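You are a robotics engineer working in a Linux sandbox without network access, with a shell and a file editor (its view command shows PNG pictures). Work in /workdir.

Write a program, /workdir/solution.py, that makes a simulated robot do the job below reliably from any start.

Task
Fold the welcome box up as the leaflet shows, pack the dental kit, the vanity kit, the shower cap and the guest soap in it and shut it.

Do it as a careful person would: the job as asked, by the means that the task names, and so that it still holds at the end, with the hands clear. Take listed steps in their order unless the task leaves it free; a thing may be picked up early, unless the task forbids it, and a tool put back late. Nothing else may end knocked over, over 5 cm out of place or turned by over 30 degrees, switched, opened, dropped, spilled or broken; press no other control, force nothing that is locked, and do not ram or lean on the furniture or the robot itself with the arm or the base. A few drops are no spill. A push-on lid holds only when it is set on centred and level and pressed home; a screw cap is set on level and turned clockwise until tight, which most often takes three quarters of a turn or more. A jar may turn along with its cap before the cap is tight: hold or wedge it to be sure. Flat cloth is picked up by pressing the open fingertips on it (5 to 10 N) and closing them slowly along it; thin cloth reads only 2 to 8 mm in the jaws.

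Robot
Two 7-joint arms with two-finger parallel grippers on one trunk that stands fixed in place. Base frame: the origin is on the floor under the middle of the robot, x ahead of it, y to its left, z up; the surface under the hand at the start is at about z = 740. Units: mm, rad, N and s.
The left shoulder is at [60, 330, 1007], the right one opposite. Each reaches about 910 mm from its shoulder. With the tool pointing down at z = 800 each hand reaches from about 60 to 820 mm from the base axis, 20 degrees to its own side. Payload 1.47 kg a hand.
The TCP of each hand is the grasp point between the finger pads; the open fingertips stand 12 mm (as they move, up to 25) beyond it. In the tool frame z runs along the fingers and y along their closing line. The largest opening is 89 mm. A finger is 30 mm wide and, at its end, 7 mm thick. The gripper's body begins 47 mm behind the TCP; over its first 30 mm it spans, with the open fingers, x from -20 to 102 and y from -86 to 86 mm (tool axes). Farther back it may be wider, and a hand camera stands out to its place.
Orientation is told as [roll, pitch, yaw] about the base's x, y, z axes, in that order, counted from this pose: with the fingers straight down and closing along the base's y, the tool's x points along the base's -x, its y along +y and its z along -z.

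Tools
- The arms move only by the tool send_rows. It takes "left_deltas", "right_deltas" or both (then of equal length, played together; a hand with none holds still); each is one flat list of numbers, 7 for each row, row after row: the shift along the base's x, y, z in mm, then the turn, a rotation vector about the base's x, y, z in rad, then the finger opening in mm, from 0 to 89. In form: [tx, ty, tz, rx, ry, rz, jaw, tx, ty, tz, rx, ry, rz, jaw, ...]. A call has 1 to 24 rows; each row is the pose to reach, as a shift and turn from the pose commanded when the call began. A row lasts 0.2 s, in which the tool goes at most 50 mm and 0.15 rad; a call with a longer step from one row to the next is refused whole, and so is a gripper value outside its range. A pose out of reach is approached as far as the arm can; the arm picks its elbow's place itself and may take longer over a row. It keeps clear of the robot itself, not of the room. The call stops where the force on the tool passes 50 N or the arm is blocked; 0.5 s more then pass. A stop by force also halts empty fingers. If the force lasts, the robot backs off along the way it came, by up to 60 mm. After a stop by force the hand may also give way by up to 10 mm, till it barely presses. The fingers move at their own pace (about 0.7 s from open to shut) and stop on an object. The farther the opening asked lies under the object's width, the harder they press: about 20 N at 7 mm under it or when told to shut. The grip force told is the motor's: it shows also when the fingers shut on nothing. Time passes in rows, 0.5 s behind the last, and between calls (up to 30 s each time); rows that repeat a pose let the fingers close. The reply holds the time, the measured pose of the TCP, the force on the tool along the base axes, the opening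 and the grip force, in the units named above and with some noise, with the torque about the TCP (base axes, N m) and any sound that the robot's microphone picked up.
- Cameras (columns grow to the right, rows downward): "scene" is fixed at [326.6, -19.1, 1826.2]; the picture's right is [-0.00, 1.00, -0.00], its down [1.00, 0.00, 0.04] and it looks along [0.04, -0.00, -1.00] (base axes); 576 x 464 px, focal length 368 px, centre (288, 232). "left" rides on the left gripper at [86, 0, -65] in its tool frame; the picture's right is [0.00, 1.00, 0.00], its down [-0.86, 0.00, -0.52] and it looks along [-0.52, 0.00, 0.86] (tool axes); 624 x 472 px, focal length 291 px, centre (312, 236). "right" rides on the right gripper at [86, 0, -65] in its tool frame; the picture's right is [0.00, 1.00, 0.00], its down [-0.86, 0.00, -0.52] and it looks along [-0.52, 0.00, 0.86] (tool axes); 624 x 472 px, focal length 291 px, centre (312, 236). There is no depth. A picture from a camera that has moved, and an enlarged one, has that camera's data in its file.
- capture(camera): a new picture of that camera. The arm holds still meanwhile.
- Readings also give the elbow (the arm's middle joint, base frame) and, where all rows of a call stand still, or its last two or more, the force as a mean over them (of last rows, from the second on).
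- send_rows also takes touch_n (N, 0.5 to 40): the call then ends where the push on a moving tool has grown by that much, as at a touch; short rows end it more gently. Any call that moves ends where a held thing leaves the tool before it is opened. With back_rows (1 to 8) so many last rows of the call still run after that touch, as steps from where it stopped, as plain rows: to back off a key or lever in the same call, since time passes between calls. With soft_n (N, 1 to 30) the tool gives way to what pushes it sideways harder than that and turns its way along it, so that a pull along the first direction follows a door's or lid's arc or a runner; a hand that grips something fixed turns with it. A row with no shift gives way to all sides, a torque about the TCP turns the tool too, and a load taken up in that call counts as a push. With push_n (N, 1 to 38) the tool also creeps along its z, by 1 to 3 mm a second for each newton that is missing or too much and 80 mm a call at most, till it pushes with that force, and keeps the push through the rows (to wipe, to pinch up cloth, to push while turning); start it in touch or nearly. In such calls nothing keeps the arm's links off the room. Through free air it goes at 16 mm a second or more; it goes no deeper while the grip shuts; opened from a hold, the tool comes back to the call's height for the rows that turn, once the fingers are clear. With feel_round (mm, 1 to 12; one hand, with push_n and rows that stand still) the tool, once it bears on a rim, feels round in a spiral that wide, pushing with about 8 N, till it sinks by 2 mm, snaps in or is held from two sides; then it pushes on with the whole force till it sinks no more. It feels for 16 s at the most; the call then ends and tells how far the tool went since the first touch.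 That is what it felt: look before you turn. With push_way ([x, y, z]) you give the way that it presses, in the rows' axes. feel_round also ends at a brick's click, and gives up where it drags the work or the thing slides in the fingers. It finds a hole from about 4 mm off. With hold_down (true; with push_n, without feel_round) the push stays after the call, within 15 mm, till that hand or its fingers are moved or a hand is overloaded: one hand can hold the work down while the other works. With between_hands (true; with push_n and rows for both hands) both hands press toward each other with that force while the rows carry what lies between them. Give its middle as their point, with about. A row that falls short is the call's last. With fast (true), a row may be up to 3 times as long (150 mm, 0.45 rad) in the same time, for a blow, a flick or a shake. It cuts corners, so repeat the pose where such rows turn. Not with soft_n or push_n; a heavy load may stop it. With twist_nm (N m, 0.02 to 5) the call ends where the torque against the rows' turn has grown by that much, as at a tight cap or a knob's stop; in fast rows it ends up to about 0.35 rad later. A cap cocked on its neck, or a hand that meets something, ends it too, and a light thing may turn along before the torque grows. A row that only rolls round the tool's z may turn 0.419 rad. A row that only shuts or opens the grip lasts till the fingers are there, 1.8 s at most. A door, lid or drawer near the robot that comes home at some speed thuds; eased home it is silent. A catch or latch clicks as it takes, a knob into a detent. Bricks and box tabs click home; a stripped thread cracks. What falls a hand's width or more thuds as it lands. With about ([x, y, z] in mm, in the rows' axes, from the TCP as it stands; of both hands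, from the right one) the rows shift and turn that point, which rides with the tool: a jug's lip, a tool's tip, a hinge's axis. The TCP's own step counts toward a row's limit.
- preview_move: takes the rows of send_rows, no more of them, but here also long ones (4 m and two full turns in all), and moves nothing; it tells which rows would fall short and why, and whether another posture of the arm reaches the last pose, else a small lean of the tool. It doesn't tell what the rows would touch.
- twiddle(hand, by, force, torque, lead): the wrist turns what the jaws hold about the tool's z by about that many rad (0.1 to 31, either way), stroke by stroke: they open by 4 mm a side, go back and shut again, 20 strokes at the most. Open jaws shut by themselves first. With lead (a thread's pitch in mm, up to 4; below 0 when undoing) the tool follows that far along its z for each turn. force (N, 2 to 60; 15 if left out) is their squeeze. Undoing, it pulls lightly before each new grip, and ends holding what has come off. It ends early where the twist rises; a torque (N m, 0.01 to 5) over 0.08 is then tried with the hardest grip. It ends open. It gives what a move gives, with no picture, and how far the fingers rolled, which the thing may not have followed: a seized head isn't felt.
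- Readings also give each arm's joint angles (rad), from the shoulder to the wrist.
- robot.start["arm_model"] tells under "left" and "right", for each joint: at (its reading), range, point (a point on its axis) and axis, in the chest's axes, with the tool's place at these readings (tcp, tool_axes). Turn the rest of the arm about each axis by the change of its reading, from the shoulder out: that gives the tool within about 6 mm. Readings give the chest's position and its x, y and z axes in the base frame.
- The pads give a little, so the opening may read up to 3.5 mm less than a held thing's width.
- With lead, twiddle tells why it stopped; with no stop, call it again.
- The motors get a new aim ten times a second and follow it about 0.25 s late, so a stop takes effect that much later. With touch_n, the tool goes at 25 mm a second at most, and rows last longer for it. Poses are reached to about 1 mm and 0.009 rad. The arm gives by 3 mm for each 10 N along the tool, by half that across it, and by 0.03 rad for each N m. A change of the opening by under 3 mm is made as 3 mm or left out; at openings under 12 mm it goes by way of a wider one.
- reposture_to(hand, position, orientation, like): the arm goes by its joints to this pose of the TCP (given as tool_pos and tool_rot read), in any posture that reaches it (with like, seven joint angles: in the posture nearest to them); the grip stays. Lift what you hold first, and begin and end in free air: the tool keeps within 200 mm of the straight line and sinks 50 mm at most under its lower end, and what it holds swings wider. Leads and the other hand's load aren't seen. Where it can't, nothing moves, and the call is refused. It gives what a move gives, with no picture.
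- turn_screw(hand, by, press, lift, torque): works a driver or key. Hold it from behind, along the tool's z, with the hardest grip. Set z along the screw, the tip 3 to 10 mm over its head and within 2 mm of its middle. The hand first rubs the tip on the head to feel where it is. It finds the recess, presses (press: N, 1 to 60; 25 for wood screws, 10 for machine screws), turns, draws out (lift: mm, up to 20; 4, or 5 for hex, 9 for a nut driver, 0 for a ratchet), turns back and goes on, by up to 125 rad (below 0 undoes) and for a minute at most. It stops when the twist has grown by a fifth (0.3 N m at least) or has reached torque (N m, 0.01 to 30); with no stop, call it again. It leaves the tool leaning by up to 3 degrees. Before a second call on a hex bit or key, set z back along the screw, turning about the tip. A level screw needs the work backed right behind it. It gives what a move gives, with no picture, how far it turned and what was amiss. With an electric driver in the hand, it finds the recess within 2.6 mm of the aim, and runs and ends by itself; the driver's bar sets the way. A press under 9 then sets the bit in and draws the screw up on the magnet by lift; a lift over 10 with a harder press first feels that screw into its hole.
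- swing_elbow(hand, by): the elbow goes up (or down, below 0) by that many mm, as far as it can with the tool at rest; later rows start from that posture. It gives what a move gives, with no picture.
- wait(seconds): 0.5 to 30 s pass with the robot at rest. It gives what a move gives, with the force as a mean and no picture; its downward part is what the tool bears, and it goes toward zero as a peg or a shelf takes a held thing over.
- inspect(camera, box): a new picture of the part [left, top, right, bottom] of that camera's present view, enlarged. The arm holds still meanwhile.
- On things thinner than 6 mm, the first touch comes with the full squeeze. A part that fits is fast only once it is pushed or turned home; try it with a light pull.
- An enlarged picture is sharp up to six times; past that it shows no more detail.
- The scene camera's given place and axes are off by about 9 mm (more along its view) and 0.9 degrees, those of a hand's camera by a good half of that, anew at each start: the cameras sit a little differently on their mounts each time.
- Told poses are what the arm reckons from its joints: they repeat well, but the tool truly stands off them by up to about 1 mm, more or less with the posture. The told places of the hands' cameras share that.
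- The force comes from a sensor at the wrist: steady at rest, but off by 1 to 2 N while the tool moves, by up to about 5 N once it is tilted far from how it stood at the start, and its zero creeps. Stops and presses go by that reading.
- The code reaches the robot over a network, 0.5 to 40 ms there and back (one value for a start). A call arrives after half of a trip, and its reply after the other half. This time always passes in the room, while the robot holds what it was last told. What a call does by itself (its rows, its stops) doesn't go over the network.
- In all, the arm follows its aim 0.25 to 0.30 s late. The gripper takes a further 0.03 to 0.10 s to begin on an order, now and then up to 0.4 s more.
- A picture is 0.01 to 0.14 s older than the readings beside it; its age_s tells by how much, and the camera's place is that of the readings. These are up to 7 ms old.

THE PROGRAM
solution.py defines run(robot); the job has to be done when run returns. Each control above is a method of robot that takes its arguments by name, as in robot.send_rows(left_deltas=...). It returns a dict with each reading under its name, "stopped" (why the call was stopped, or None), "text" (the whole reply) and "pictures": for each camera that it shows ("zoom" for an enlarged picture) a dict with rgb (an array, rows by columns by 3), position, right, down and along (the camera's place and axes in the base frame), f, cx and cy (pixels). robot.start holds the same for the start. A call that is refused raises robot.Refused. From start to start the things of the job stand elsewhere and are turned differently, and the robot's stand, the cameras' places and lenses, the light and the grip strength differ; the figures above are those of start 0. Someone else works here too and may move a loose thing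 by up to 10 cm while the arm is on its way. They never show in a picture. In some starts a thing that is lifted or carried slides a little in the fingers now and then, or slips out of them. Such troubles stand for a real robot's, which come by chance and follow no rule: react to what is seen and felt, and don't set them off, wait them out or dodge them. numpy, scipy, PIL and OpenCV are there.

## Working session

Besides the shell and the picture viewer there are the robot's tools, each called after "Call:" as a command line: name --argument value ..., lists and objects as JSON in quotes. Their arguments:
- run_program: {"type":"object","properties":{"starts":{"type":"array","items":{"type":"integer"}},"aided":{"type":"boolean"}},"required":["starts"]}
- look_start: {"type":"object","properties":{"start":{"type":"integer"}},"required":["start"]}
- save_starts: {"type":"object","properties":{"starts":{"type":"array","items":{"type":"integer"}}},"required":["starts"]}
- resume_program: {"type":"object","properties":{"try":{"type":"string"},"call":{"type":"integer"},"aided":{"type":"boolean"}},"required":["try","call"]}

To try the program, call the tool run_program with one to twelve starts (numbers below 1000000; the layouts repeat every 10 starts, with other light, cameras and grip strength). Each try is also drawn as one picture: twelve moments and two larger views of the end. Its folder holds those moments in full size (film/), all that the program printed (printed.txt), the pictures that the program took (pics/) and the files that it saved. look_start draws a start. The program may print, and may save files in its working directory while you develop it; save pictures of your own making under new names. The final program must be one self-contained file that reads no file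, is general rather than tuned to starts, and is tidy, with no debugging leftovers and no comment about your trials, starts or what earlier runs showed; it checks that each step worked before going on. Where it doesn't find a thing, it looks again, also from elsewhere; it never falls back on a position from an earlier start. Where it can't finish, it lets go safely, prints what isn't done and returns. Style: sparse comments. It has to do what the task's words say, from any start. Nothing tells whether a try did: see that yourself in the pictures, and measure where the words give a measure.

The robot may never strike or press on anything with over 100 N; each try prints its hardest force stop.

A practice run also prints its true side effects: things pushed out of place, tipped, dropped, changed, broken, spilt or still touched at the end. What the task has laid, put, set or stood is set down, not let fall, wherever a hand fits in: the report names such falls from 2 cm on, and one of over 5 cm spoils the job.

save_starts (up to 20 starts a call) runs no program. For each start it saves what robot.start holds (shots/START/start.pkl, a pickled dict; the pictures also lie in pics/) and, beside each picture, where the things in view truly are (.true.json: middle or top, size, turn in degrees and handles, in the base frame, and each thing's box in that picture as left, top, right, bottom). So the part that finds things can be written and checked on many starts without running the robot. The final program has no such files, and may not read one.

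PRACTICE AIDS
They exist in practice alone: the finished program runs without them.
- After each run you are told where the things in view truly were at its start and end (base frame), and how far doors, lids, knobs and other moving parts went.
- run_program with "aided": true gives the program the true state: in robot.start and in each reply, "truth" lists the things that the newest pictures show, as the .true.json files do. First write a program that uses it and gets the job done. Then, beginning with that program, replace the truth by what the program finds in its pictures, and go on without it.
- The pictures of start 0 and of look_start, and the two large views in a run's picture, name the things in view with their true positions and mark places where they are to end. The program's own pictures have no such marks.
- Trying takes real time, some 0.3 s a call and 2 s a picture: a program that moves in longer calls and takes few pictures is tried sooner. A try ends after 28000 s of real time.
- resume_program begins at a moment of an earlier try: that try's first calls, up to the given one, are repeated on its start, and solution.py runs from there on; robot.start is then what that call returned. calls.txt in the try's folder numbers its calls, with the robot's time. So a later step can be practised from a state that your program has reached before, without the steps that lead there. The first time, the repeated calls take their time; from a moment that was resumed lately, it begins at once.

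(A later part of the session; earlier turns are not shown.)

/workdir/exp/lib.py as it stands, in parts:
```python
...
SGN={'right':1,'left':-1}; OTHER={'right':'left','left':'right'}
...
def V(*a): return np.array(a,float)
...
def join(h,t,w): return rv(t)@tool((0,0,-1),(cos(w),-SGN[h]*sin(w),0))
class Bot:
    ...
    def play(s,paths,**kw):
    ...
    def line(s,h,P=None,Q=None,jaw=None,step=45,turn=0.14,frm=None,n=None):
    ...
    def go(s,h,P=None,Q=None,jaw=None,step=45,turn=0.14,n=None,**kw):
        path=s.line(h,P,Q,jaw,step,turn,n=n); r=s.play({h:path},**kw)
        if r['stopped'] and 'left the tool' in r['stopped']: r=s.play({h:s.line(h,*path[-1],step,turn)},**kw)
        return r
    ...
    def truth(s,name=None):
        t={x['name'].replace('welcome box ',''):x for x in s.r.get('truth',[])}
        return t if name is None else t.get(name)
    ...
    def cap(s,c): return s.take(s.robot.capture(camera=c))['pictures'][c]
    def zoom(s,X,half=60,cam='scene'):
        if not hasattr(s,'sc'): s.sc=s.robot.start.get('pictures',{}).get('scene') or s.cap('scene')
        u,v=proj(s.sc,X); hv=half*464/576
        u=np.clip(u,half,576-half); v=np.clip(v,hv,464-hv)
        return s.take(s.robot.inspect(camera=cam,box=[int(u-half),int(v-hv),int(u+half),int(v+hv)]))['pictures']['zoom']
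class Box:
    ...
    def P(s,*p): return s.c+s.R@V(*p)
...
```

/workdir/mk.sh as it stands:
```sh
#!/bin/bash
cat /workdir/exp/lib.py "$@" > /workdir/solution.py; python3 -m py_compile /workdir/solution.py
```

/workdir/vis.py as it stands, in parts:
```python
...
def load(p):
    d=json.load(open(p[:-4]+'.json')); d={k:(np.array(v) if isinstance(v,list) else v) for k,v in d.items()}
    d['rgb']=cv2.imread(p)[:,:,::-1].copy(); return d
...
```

View /workdir/tmp/leaf.png

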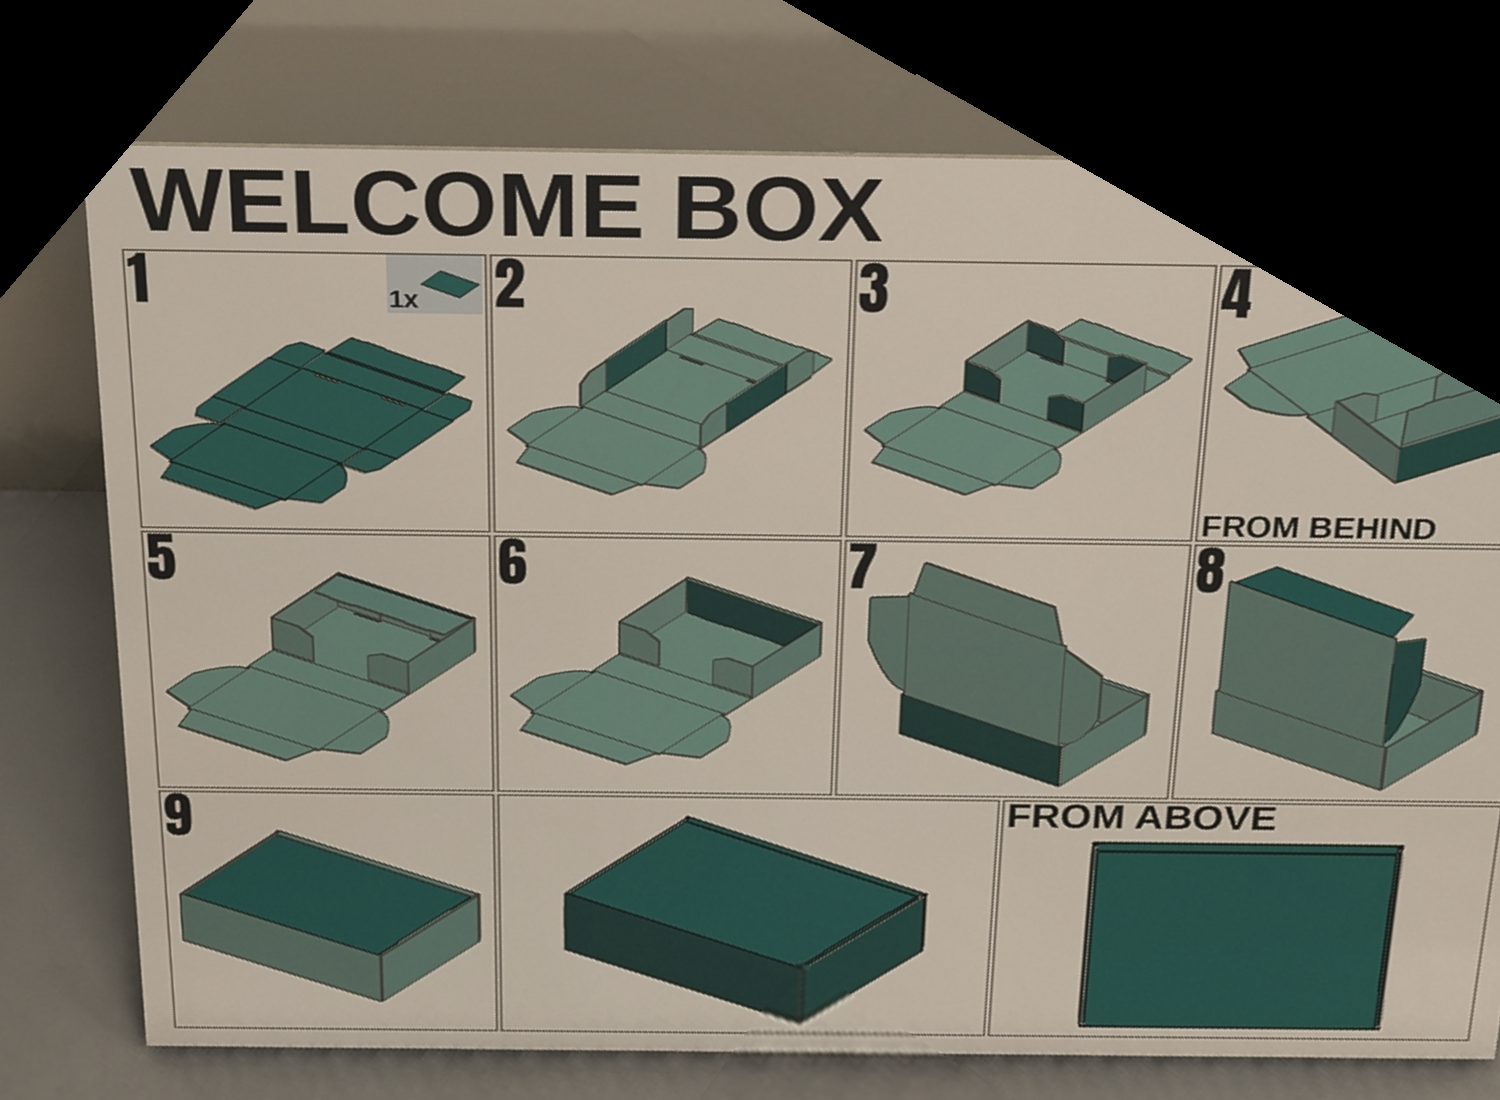

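```bash
cd /workdir && cat shots/1/pics/*scene*.true.json | head -150; ls shots/1 shots/1/pics
```

```text
{"time_s": 0.0, "things": [{"name": "welcome box", "centre": [532.0, -36.0, 741.0], "size": [192.0, 139.0, 2.0], "yaw": -99.0, "tilt": 0, "foot_top_z": [740.0, 742.0], "box": [257, 200, 331, 285]}, {"name": "dental kit", "centre": [653.0, -293.0, 749.0], "size": [150.0, 30.0, 19.0], "yaw": -50.0, "tilt": 0, "foot_top_z": [740.0, 759.0], "box": [353, 290, 415, 324]}, {"name": "welcome box inside", "top": [533.0, -37.0, 742.0], "size": [166.0, 106.0], "yaw": -99.0}, {"name": "vanity kit", "centre": [532.0, -319.0, 749.0], "size": [84.0, 42.0, 18.0], "yaw": 63.0, "tilt": 0, "foot_top_z": [740.0, 758.0], "box": [339, 322, 357, 358]}, {"name": "shower cap", "centre": [671.0, 208.0, 749.0], "size": [66.0, 44.0, 18.0], "yaw": -153.0, "tilt": 0, "foot_top_z": [740.0, 758.0], "box": [282, 127, 309, 156]}, {"name": "guest soap", "centre": [515.0, 182.0, 749.0], "size": [58.0, 40.0, 19.0], "yaw": 1.0, "tilt": 0, "foot_top_z": [740.0, 759.0], "box": [236, 163, 262, 186]}, {"name": "welcome box right front ear", "centre": [418.0, -142.0, 741.0], "handles": [[397.0, -135.0, 741.0]], "moves": "turns", "axis": [0.15, 0.99, 0.0], "pivot": [447.0, -147.0, 741.0], "now": -0.0, "shut_open": [90.0, 0.0], "box": [259, 286, 284, 309]}, {"name": "welcome box right side", "centre": [514.0, -157.0, 741.0], "moves": "turns", "axis": [-0.99, 0.15, 0.0], "pivot": [518.0, -131.0, 741.0], "now": 0.0, "shut_open": [90.0, 0.0], "box": [288, 268, 337, 293]}, {"name": "welcome box right back ear", "centre": [608.0, -171.0, 741.0], "handles": [[629.0, -170.0, 741.0]], "moves": "turns", "axis": [-0.15, -0.99, 0.0], "pivot": [580.0, -168.0, 741.0], "now": 0.0, "shut_open": [90.0, 0.0], "box": [330, 261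, 356, 286]}, {"name": "welcome box left front ear", "centre": [455.0, 99.0, 741.0], "handles": [[431.0, 91.0, 741.0]], "moves": "turns", "axis": [0.15, 0.99, 0.0], "pivot": [484.0, 95.0, 741.0], "now": -0.0, "shut_open": [90.0, 0.0], "box": [231, 200, 257, 223]}, {"name": "welcome box front wall", "centre": [438.0, -22.0, 741.0], "moves": "turns", "axis": [0.15, 0.99, 0.0], "pivot": [463.0, -26.0, 741.0], "now": -0.0, "shut_open": [90.0, 0.0], "box": [238, 217, 280, 292]}, {"name": "welcome box wall top", "centre": [410.0, -18.0, 741.0], "moves": "turns", "axis": [0.15, 0.99, 0.0], "pivot": [412.0, -18.0, 741.0], "now": -0.0, "shut_open": [90.0, 0.0], "box": [236, 224, 260, 292]}, {"name": "welcome box inner wall", "centre": [382.0, -13.0, 741.0], "handles": [[364.0, -11.0, 741.0]], "moves": "turns", "axis": [0.15, 0.99, 0.0], "pivot": [407.0, -17.0, 741.0], "now": -0.0, "shut_open": [90.0, 0.0], "box": [219, 225, 259, 297]}, {"name": "welcome box left side", "centre": [551.0, 84.0, 741.0], "moves": "turns", "axis": [0.99, -0.15, 0.0], "pivot": [547.0, 58.0, 741.0], "now": 0.0, "shut_open": [90.0, 0.0], "box": [251, 184, 305, 217]}, {"name": "welcome box back wall", "centre": [627.0, -51.0, 741.0], "moves": "turns", "axis": [-0.15, -0.99, 0.0], "pivot": [601.0, -47.0, 741.0], "now": -0.0, "shut_open": [90.0, 0.0], "box": [306, 194, 350, 267]}, {"name": "welcome box right lid wing", "centre": [704.0, -177.0, 741.0], "handles": [[714.0, -195.0, 741.0]], "moves": "turns", "axis": [-0.99, 0.15, 0.0], "pivot": [704.0, -156.0, 741.0], "now": 0.0, "shut_open": [90.0, 0.0], "box": [351, 244, 395, 269]}]}shots/1:
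pics
start.pkl

shots/1/pics:
000_left.json
000_left.png
000_left.true.json
000_right.json
000_right.png
000_right.true.json
000_scene.json
000_scene.png
000_scene.true.json
```

```bash
cd /workdir && python3 - <<'E'
import json,pickle,numpy as np,cv2
np.set_printoptions(suppress=True,precision=2,linewidth=200)
ims=[]
for k in range(20):
    S=pickle.load(open(f'shots/{k}/start.pkl','rb')); T=json.load(open(f'shots/{k}/pics/000_scene.true.json'))['things']
    p=S['pictures']['scene']; t={x['name']:x for x in T}
    print(k,t.get('welcome box',{}).get('foot_top_z'),np.round(p['position']),np.round(p['along'],2),round(p['f']),round(S['pictures']['left']['f']),round(S['pictures']['right']['f']),np.round(S['left_tool_pos']),np.round(S['right_tool_pos']),[ (n[:4],t[n]['size']) for n in ('dental kit','vanity kit','shower cap','guest soap') if n in t and k<4])
    ims.append(cv2.resize(p['rgb'][:,:,::-1],(384,309),interpolation=cv2.INTER_AREA))
print(S.keys(), p.keys())
cv2.imwrite('tmp/m.png',np.vstack([np.hstack(ims[i:i+5]) for i in range(0,20,5)]))
E
```

```text
0 [740.0, 742.0] [ 327.  -19. 1826.] [ 0.04 -0.   -1.  ] 368 291 291 [ 442.  137. 1007.] [ 416. -203. 1018.] [('dent', [150.0, 30.0, 19.0]), ('vani', [84.0, 42.0, 18.0]), ('show', [66.0, 44.0, 18.0]), ('gues', [58.0, 40.0, 19.0])]
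1 [740.0, 742.0] [ 412. -210. 1773.] [ 0.11  0.2  -0.97] 400 291 291 [ 426.  180. 1064.] [ 445. -228. 1006.] [('dent', [150.0, 30.0, 19.0]), ('vani', [84.0, 42.0, 18.0]), ('show', [66.0, 44.0, 18.0]), ('gues', [58.0, 40.0, 19.0])]
2 [740.0, 742.0] [ 176. -186. 2104.] [ 0.26  0.14 -0.95] 592 291 291 [563. 347. 993.] [ 443. -135. 1053.] [('dent', [150.0, 30.0, 19.0]), ('vani', [84.0, 42.0, 18.0]), ('show', [66.0, 44.0, 18.0]), ('gues', [58.0, 40.0, 19.0])]
3 [740.0, 742.0] [ 416.  -57. 1773.] [ 0.15 -0.11 -0.98] 500 291 291 [ 435.  157. 1033.] [ 514. -349. 1022.] [('dent', [150.0, 30.0, 19.0]), ('vani', [84.0, 42.0, 18.0]), ('show', [66.0, 44.0, 18.0]), ('gues', [58.0, 40.0, 19.0])]
4 [740.0, 742.0] [ 196. -232. 2091.] [ 0.24  0.1  -0.96] 637 291 291 [ 433.  164. 1057.] [ 455. -246. 1002.] []
5 [740.0, 742.0] [ 454.   74. 1771.] [ 0.09 -0.   -1.  ] 466 291 291 [ 405.  224. 1029.] [ 380.  -94. 1074.] []
6 [740.0, 742.0] [ 488. -124. 1816.] [ 0.13  0.05 -0.99] 510 291 291 [ 452.   98. 1024.] [ 372. -276. 1081.] []
7 [740.0, 742.0] [ 316.  196. 1781.] [ 0.1  -0.21 -0.97] 388 291 291 [532. 190. 973.] [ 399. -233. 1050.] []
8 [740.0, 742.0] [ 375.  102. 1782.] [ 0.25 -0.04 -0.97] 509 291 291 [ 407.  220. 1060.] [ 431. -168. 1003.] []
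9 [740.0, 742.0] [ 414.  285. 1757.] [ 0.1  -0.24 -0.97] 457 291 291 [ 406.  222. 1051.] [ 442. -139. 1005.] []
10 [740.0, 742.0] [ 118. -175. 1766.] [ 0.25  0.18 -0.95] 387 291 291 [441. 139. 991.] [ 424. -186. 1030.] []
11 [740.0, 742.0] [ 432.  161. 1761.] [ 0.18 -0.24 -0.95] 462 291 291 [ 375.  112. 1079.] [ 571. -257.  996.] []
12 [740.0, 742.0] [ 259. -163. 2127.] [ 0.2   0.13 -0.97] 574 291 291 [587. 274. 978.] [ 427. -178. 1014.] []
13 [740.0, 742.0] [ 439. -189. 1770.] [ 0.1   0.02 -0.99] 417 291 291 [ 449.  113. 1050.] [ 418. -199. 1037.] []
14 [740.0, 742.0] [ 217. -156. 1738.] [ 0.29  0.08 -0.95] 474 291 291 [ 445.  127. 1051.] [ 551. -248.  999.] []
15 [740.0, 742.0] [ 408.  299. 1732.] [ 0.11 -0.23 -0.97] 424 291 291 [ 454.  259. 1010.] [ 456.  -78. 1007.] []
16 [740.0, 742.0] [ 438.   15. 1799.] [ 0.07 -0.16 -0.98] 356 291 291 [ 457.   73. 1040.] [ 450. -291. 1042.] []
17 [740.0, 742.0] [ 320. -283. 1754.] [ 0.13  0.26 -0.96] 444 291 291 [437. 153. 987.] [ 392. -245. 1081.] []
18 [740.0, 742.0] [ 478.  304. 1765.] [ 0.08 -0.25 -0.96] 381 291 291 [ 363.  146. 1079.] [ 575. -205.  974.] []
19 [740.0, 742.0] [ 455.   74. 1790.] [ 0.1   0.01 -0.99] 375 291 291 [ 392.  246. 1081.] [ 373. -123. 1076.] []
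dict_keys(['stopped', 'text', 'clock', 'left_tool_pos', 'left_tool_rot', 'left_contact_force', 'left_torque', 'left_gripper_width', 'left_gripper_force', 'left_joint angles', 'left_elbow', 'right_tool_pos', 'right_tool_rot', 'right_contact_force', 'right_torque', 'right_gripper_width', 'right_gripper_force', 'right_joint angles', 'right_elbow', 'chest position', 'chest axes', 'pictures', 'arm_model']) dict_keys(['position', 'right', 'down', 'along', 'f', 'cx', 'cy', 'age_s', 'rgb'])
```

View /workdir/tmp/m.png

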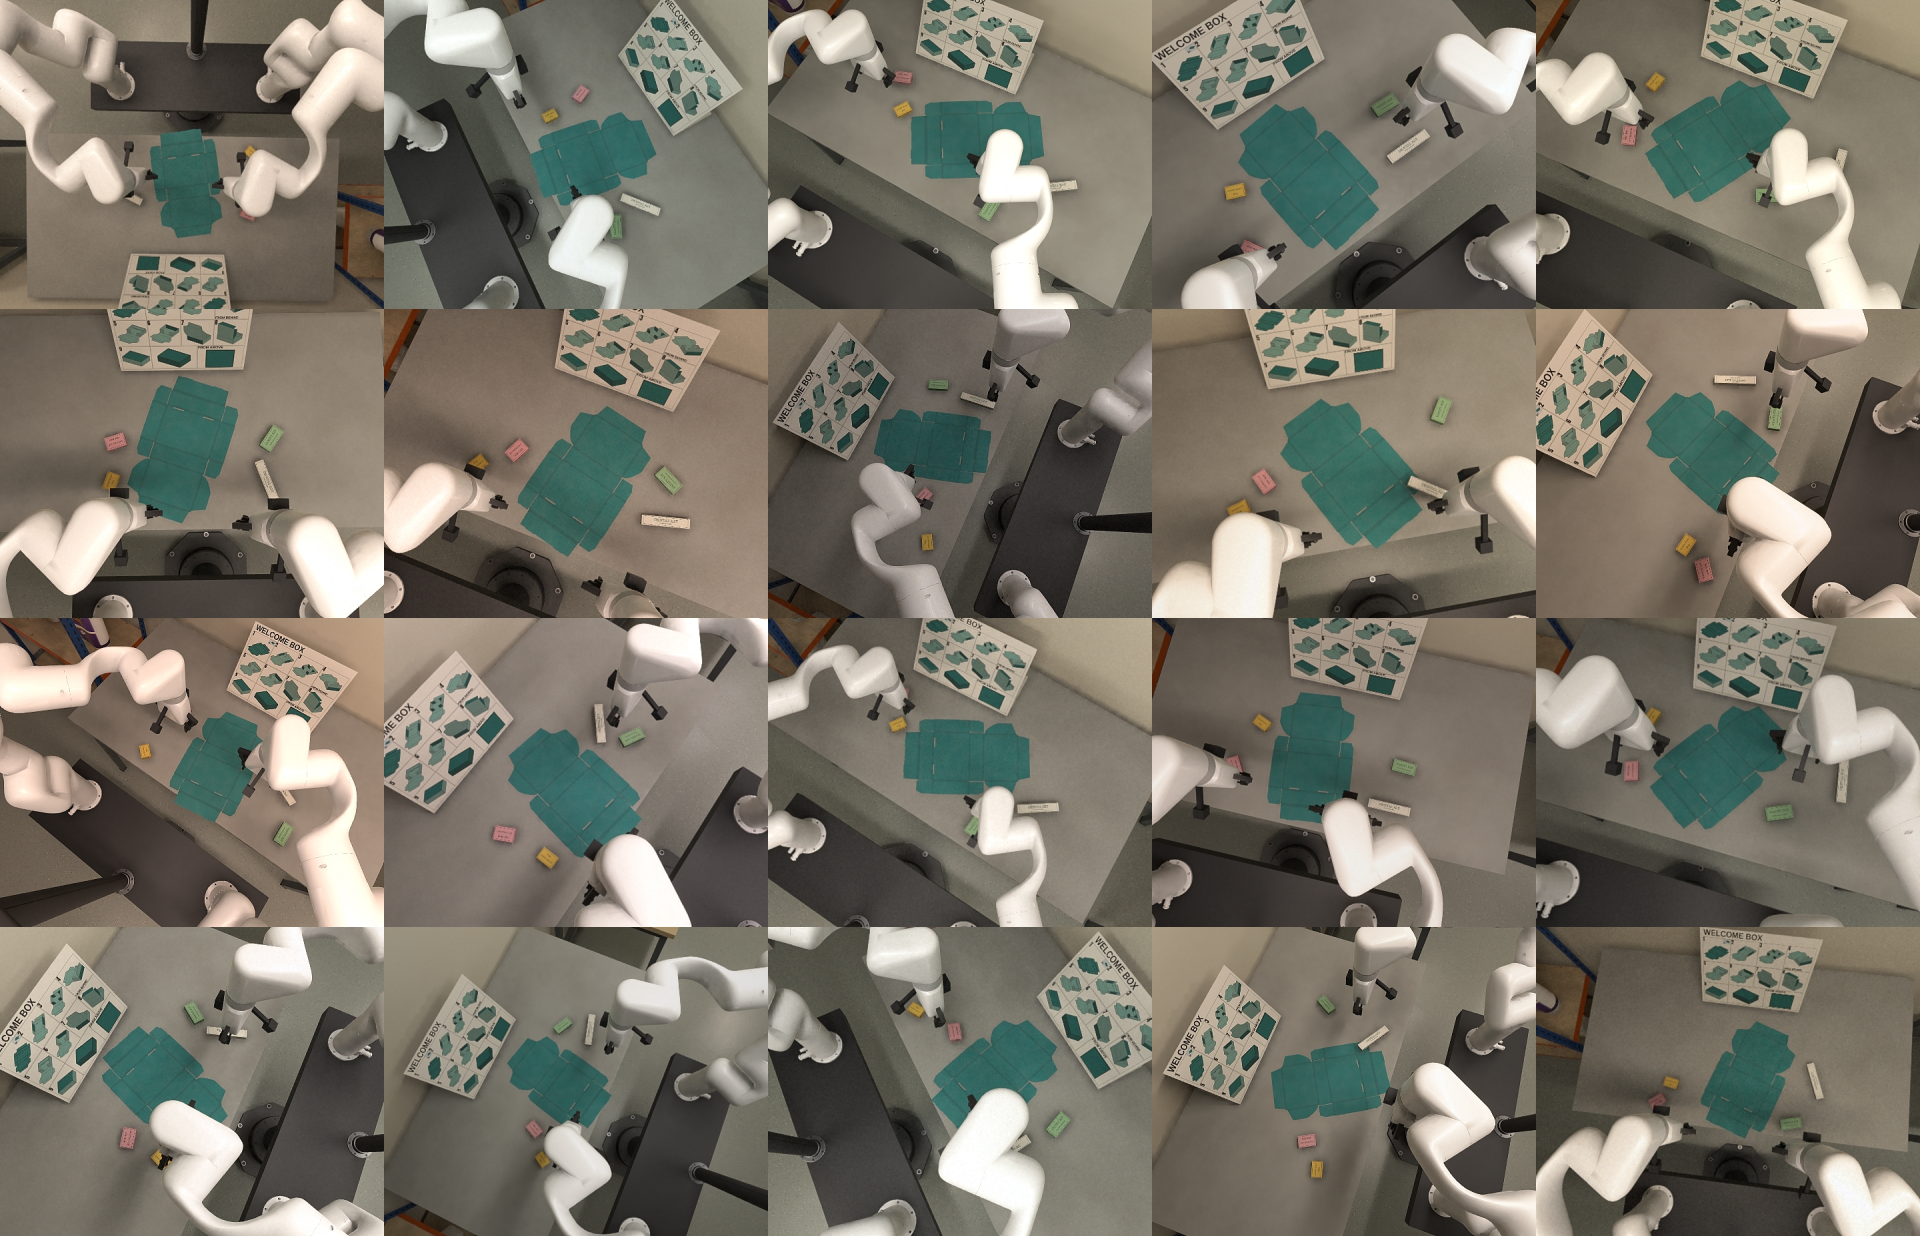

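```bash
cd /workdir && cat > exp/s1.py <<'E'
def run(robot):
    b=Bot(robot); out=[]
    W=Box((0,0),-90)
    def Q(h,w): return join(h,V(0,0,0),w)
    def shot(c,tag):
        p=b.cap(c); out.append((tag,c,p,{k:v for k,v in b.r.items() if k not in('pictures','text','arm_model')})); print(tag,c,round(b.r['clock'],1))
    park=lambda h:V(400,-SGN[h]*480,1040)
    b.play({h:b.line(h,park(h),Q(h,-180)) for h in SGN}); shot('scene','park')
    t=b.truth()['welcome box']; B=Box(t['centre'],t['yaw']); M=B.P(0,50,0)
    b.sc=out[0][2]; p=b.zoom(M,140); out.append(('zoom','zoom',p,{k:v for k,v in b.r.items() if k not in('pictures','text','arm_model')}))
    for h in SGN:
        for w,H in ((-180,230),(-80,200),(10,230)):
            q=Q(h,w); P=M+V(0,0,H)+40*q[:,0]; P[0]=min(P[0],650)
            b.go(h,P,q); shot(h,f'blank{w}')
        b.go(h,V(430,-SGN[h]*280,1000),Q(h,0)); shot(h,'edge')
        b.go(h,V(520,-SGN[h]*330,1020),Q(h,90)); shot(h,'side')
        b.go(h,park(h),Q(h,90))
    shot('scene','end')
    pickle.dump(out,open('survey.pkl','wb'))
E
./mk.sh exp/s1.py
```

```text
(no output)
```

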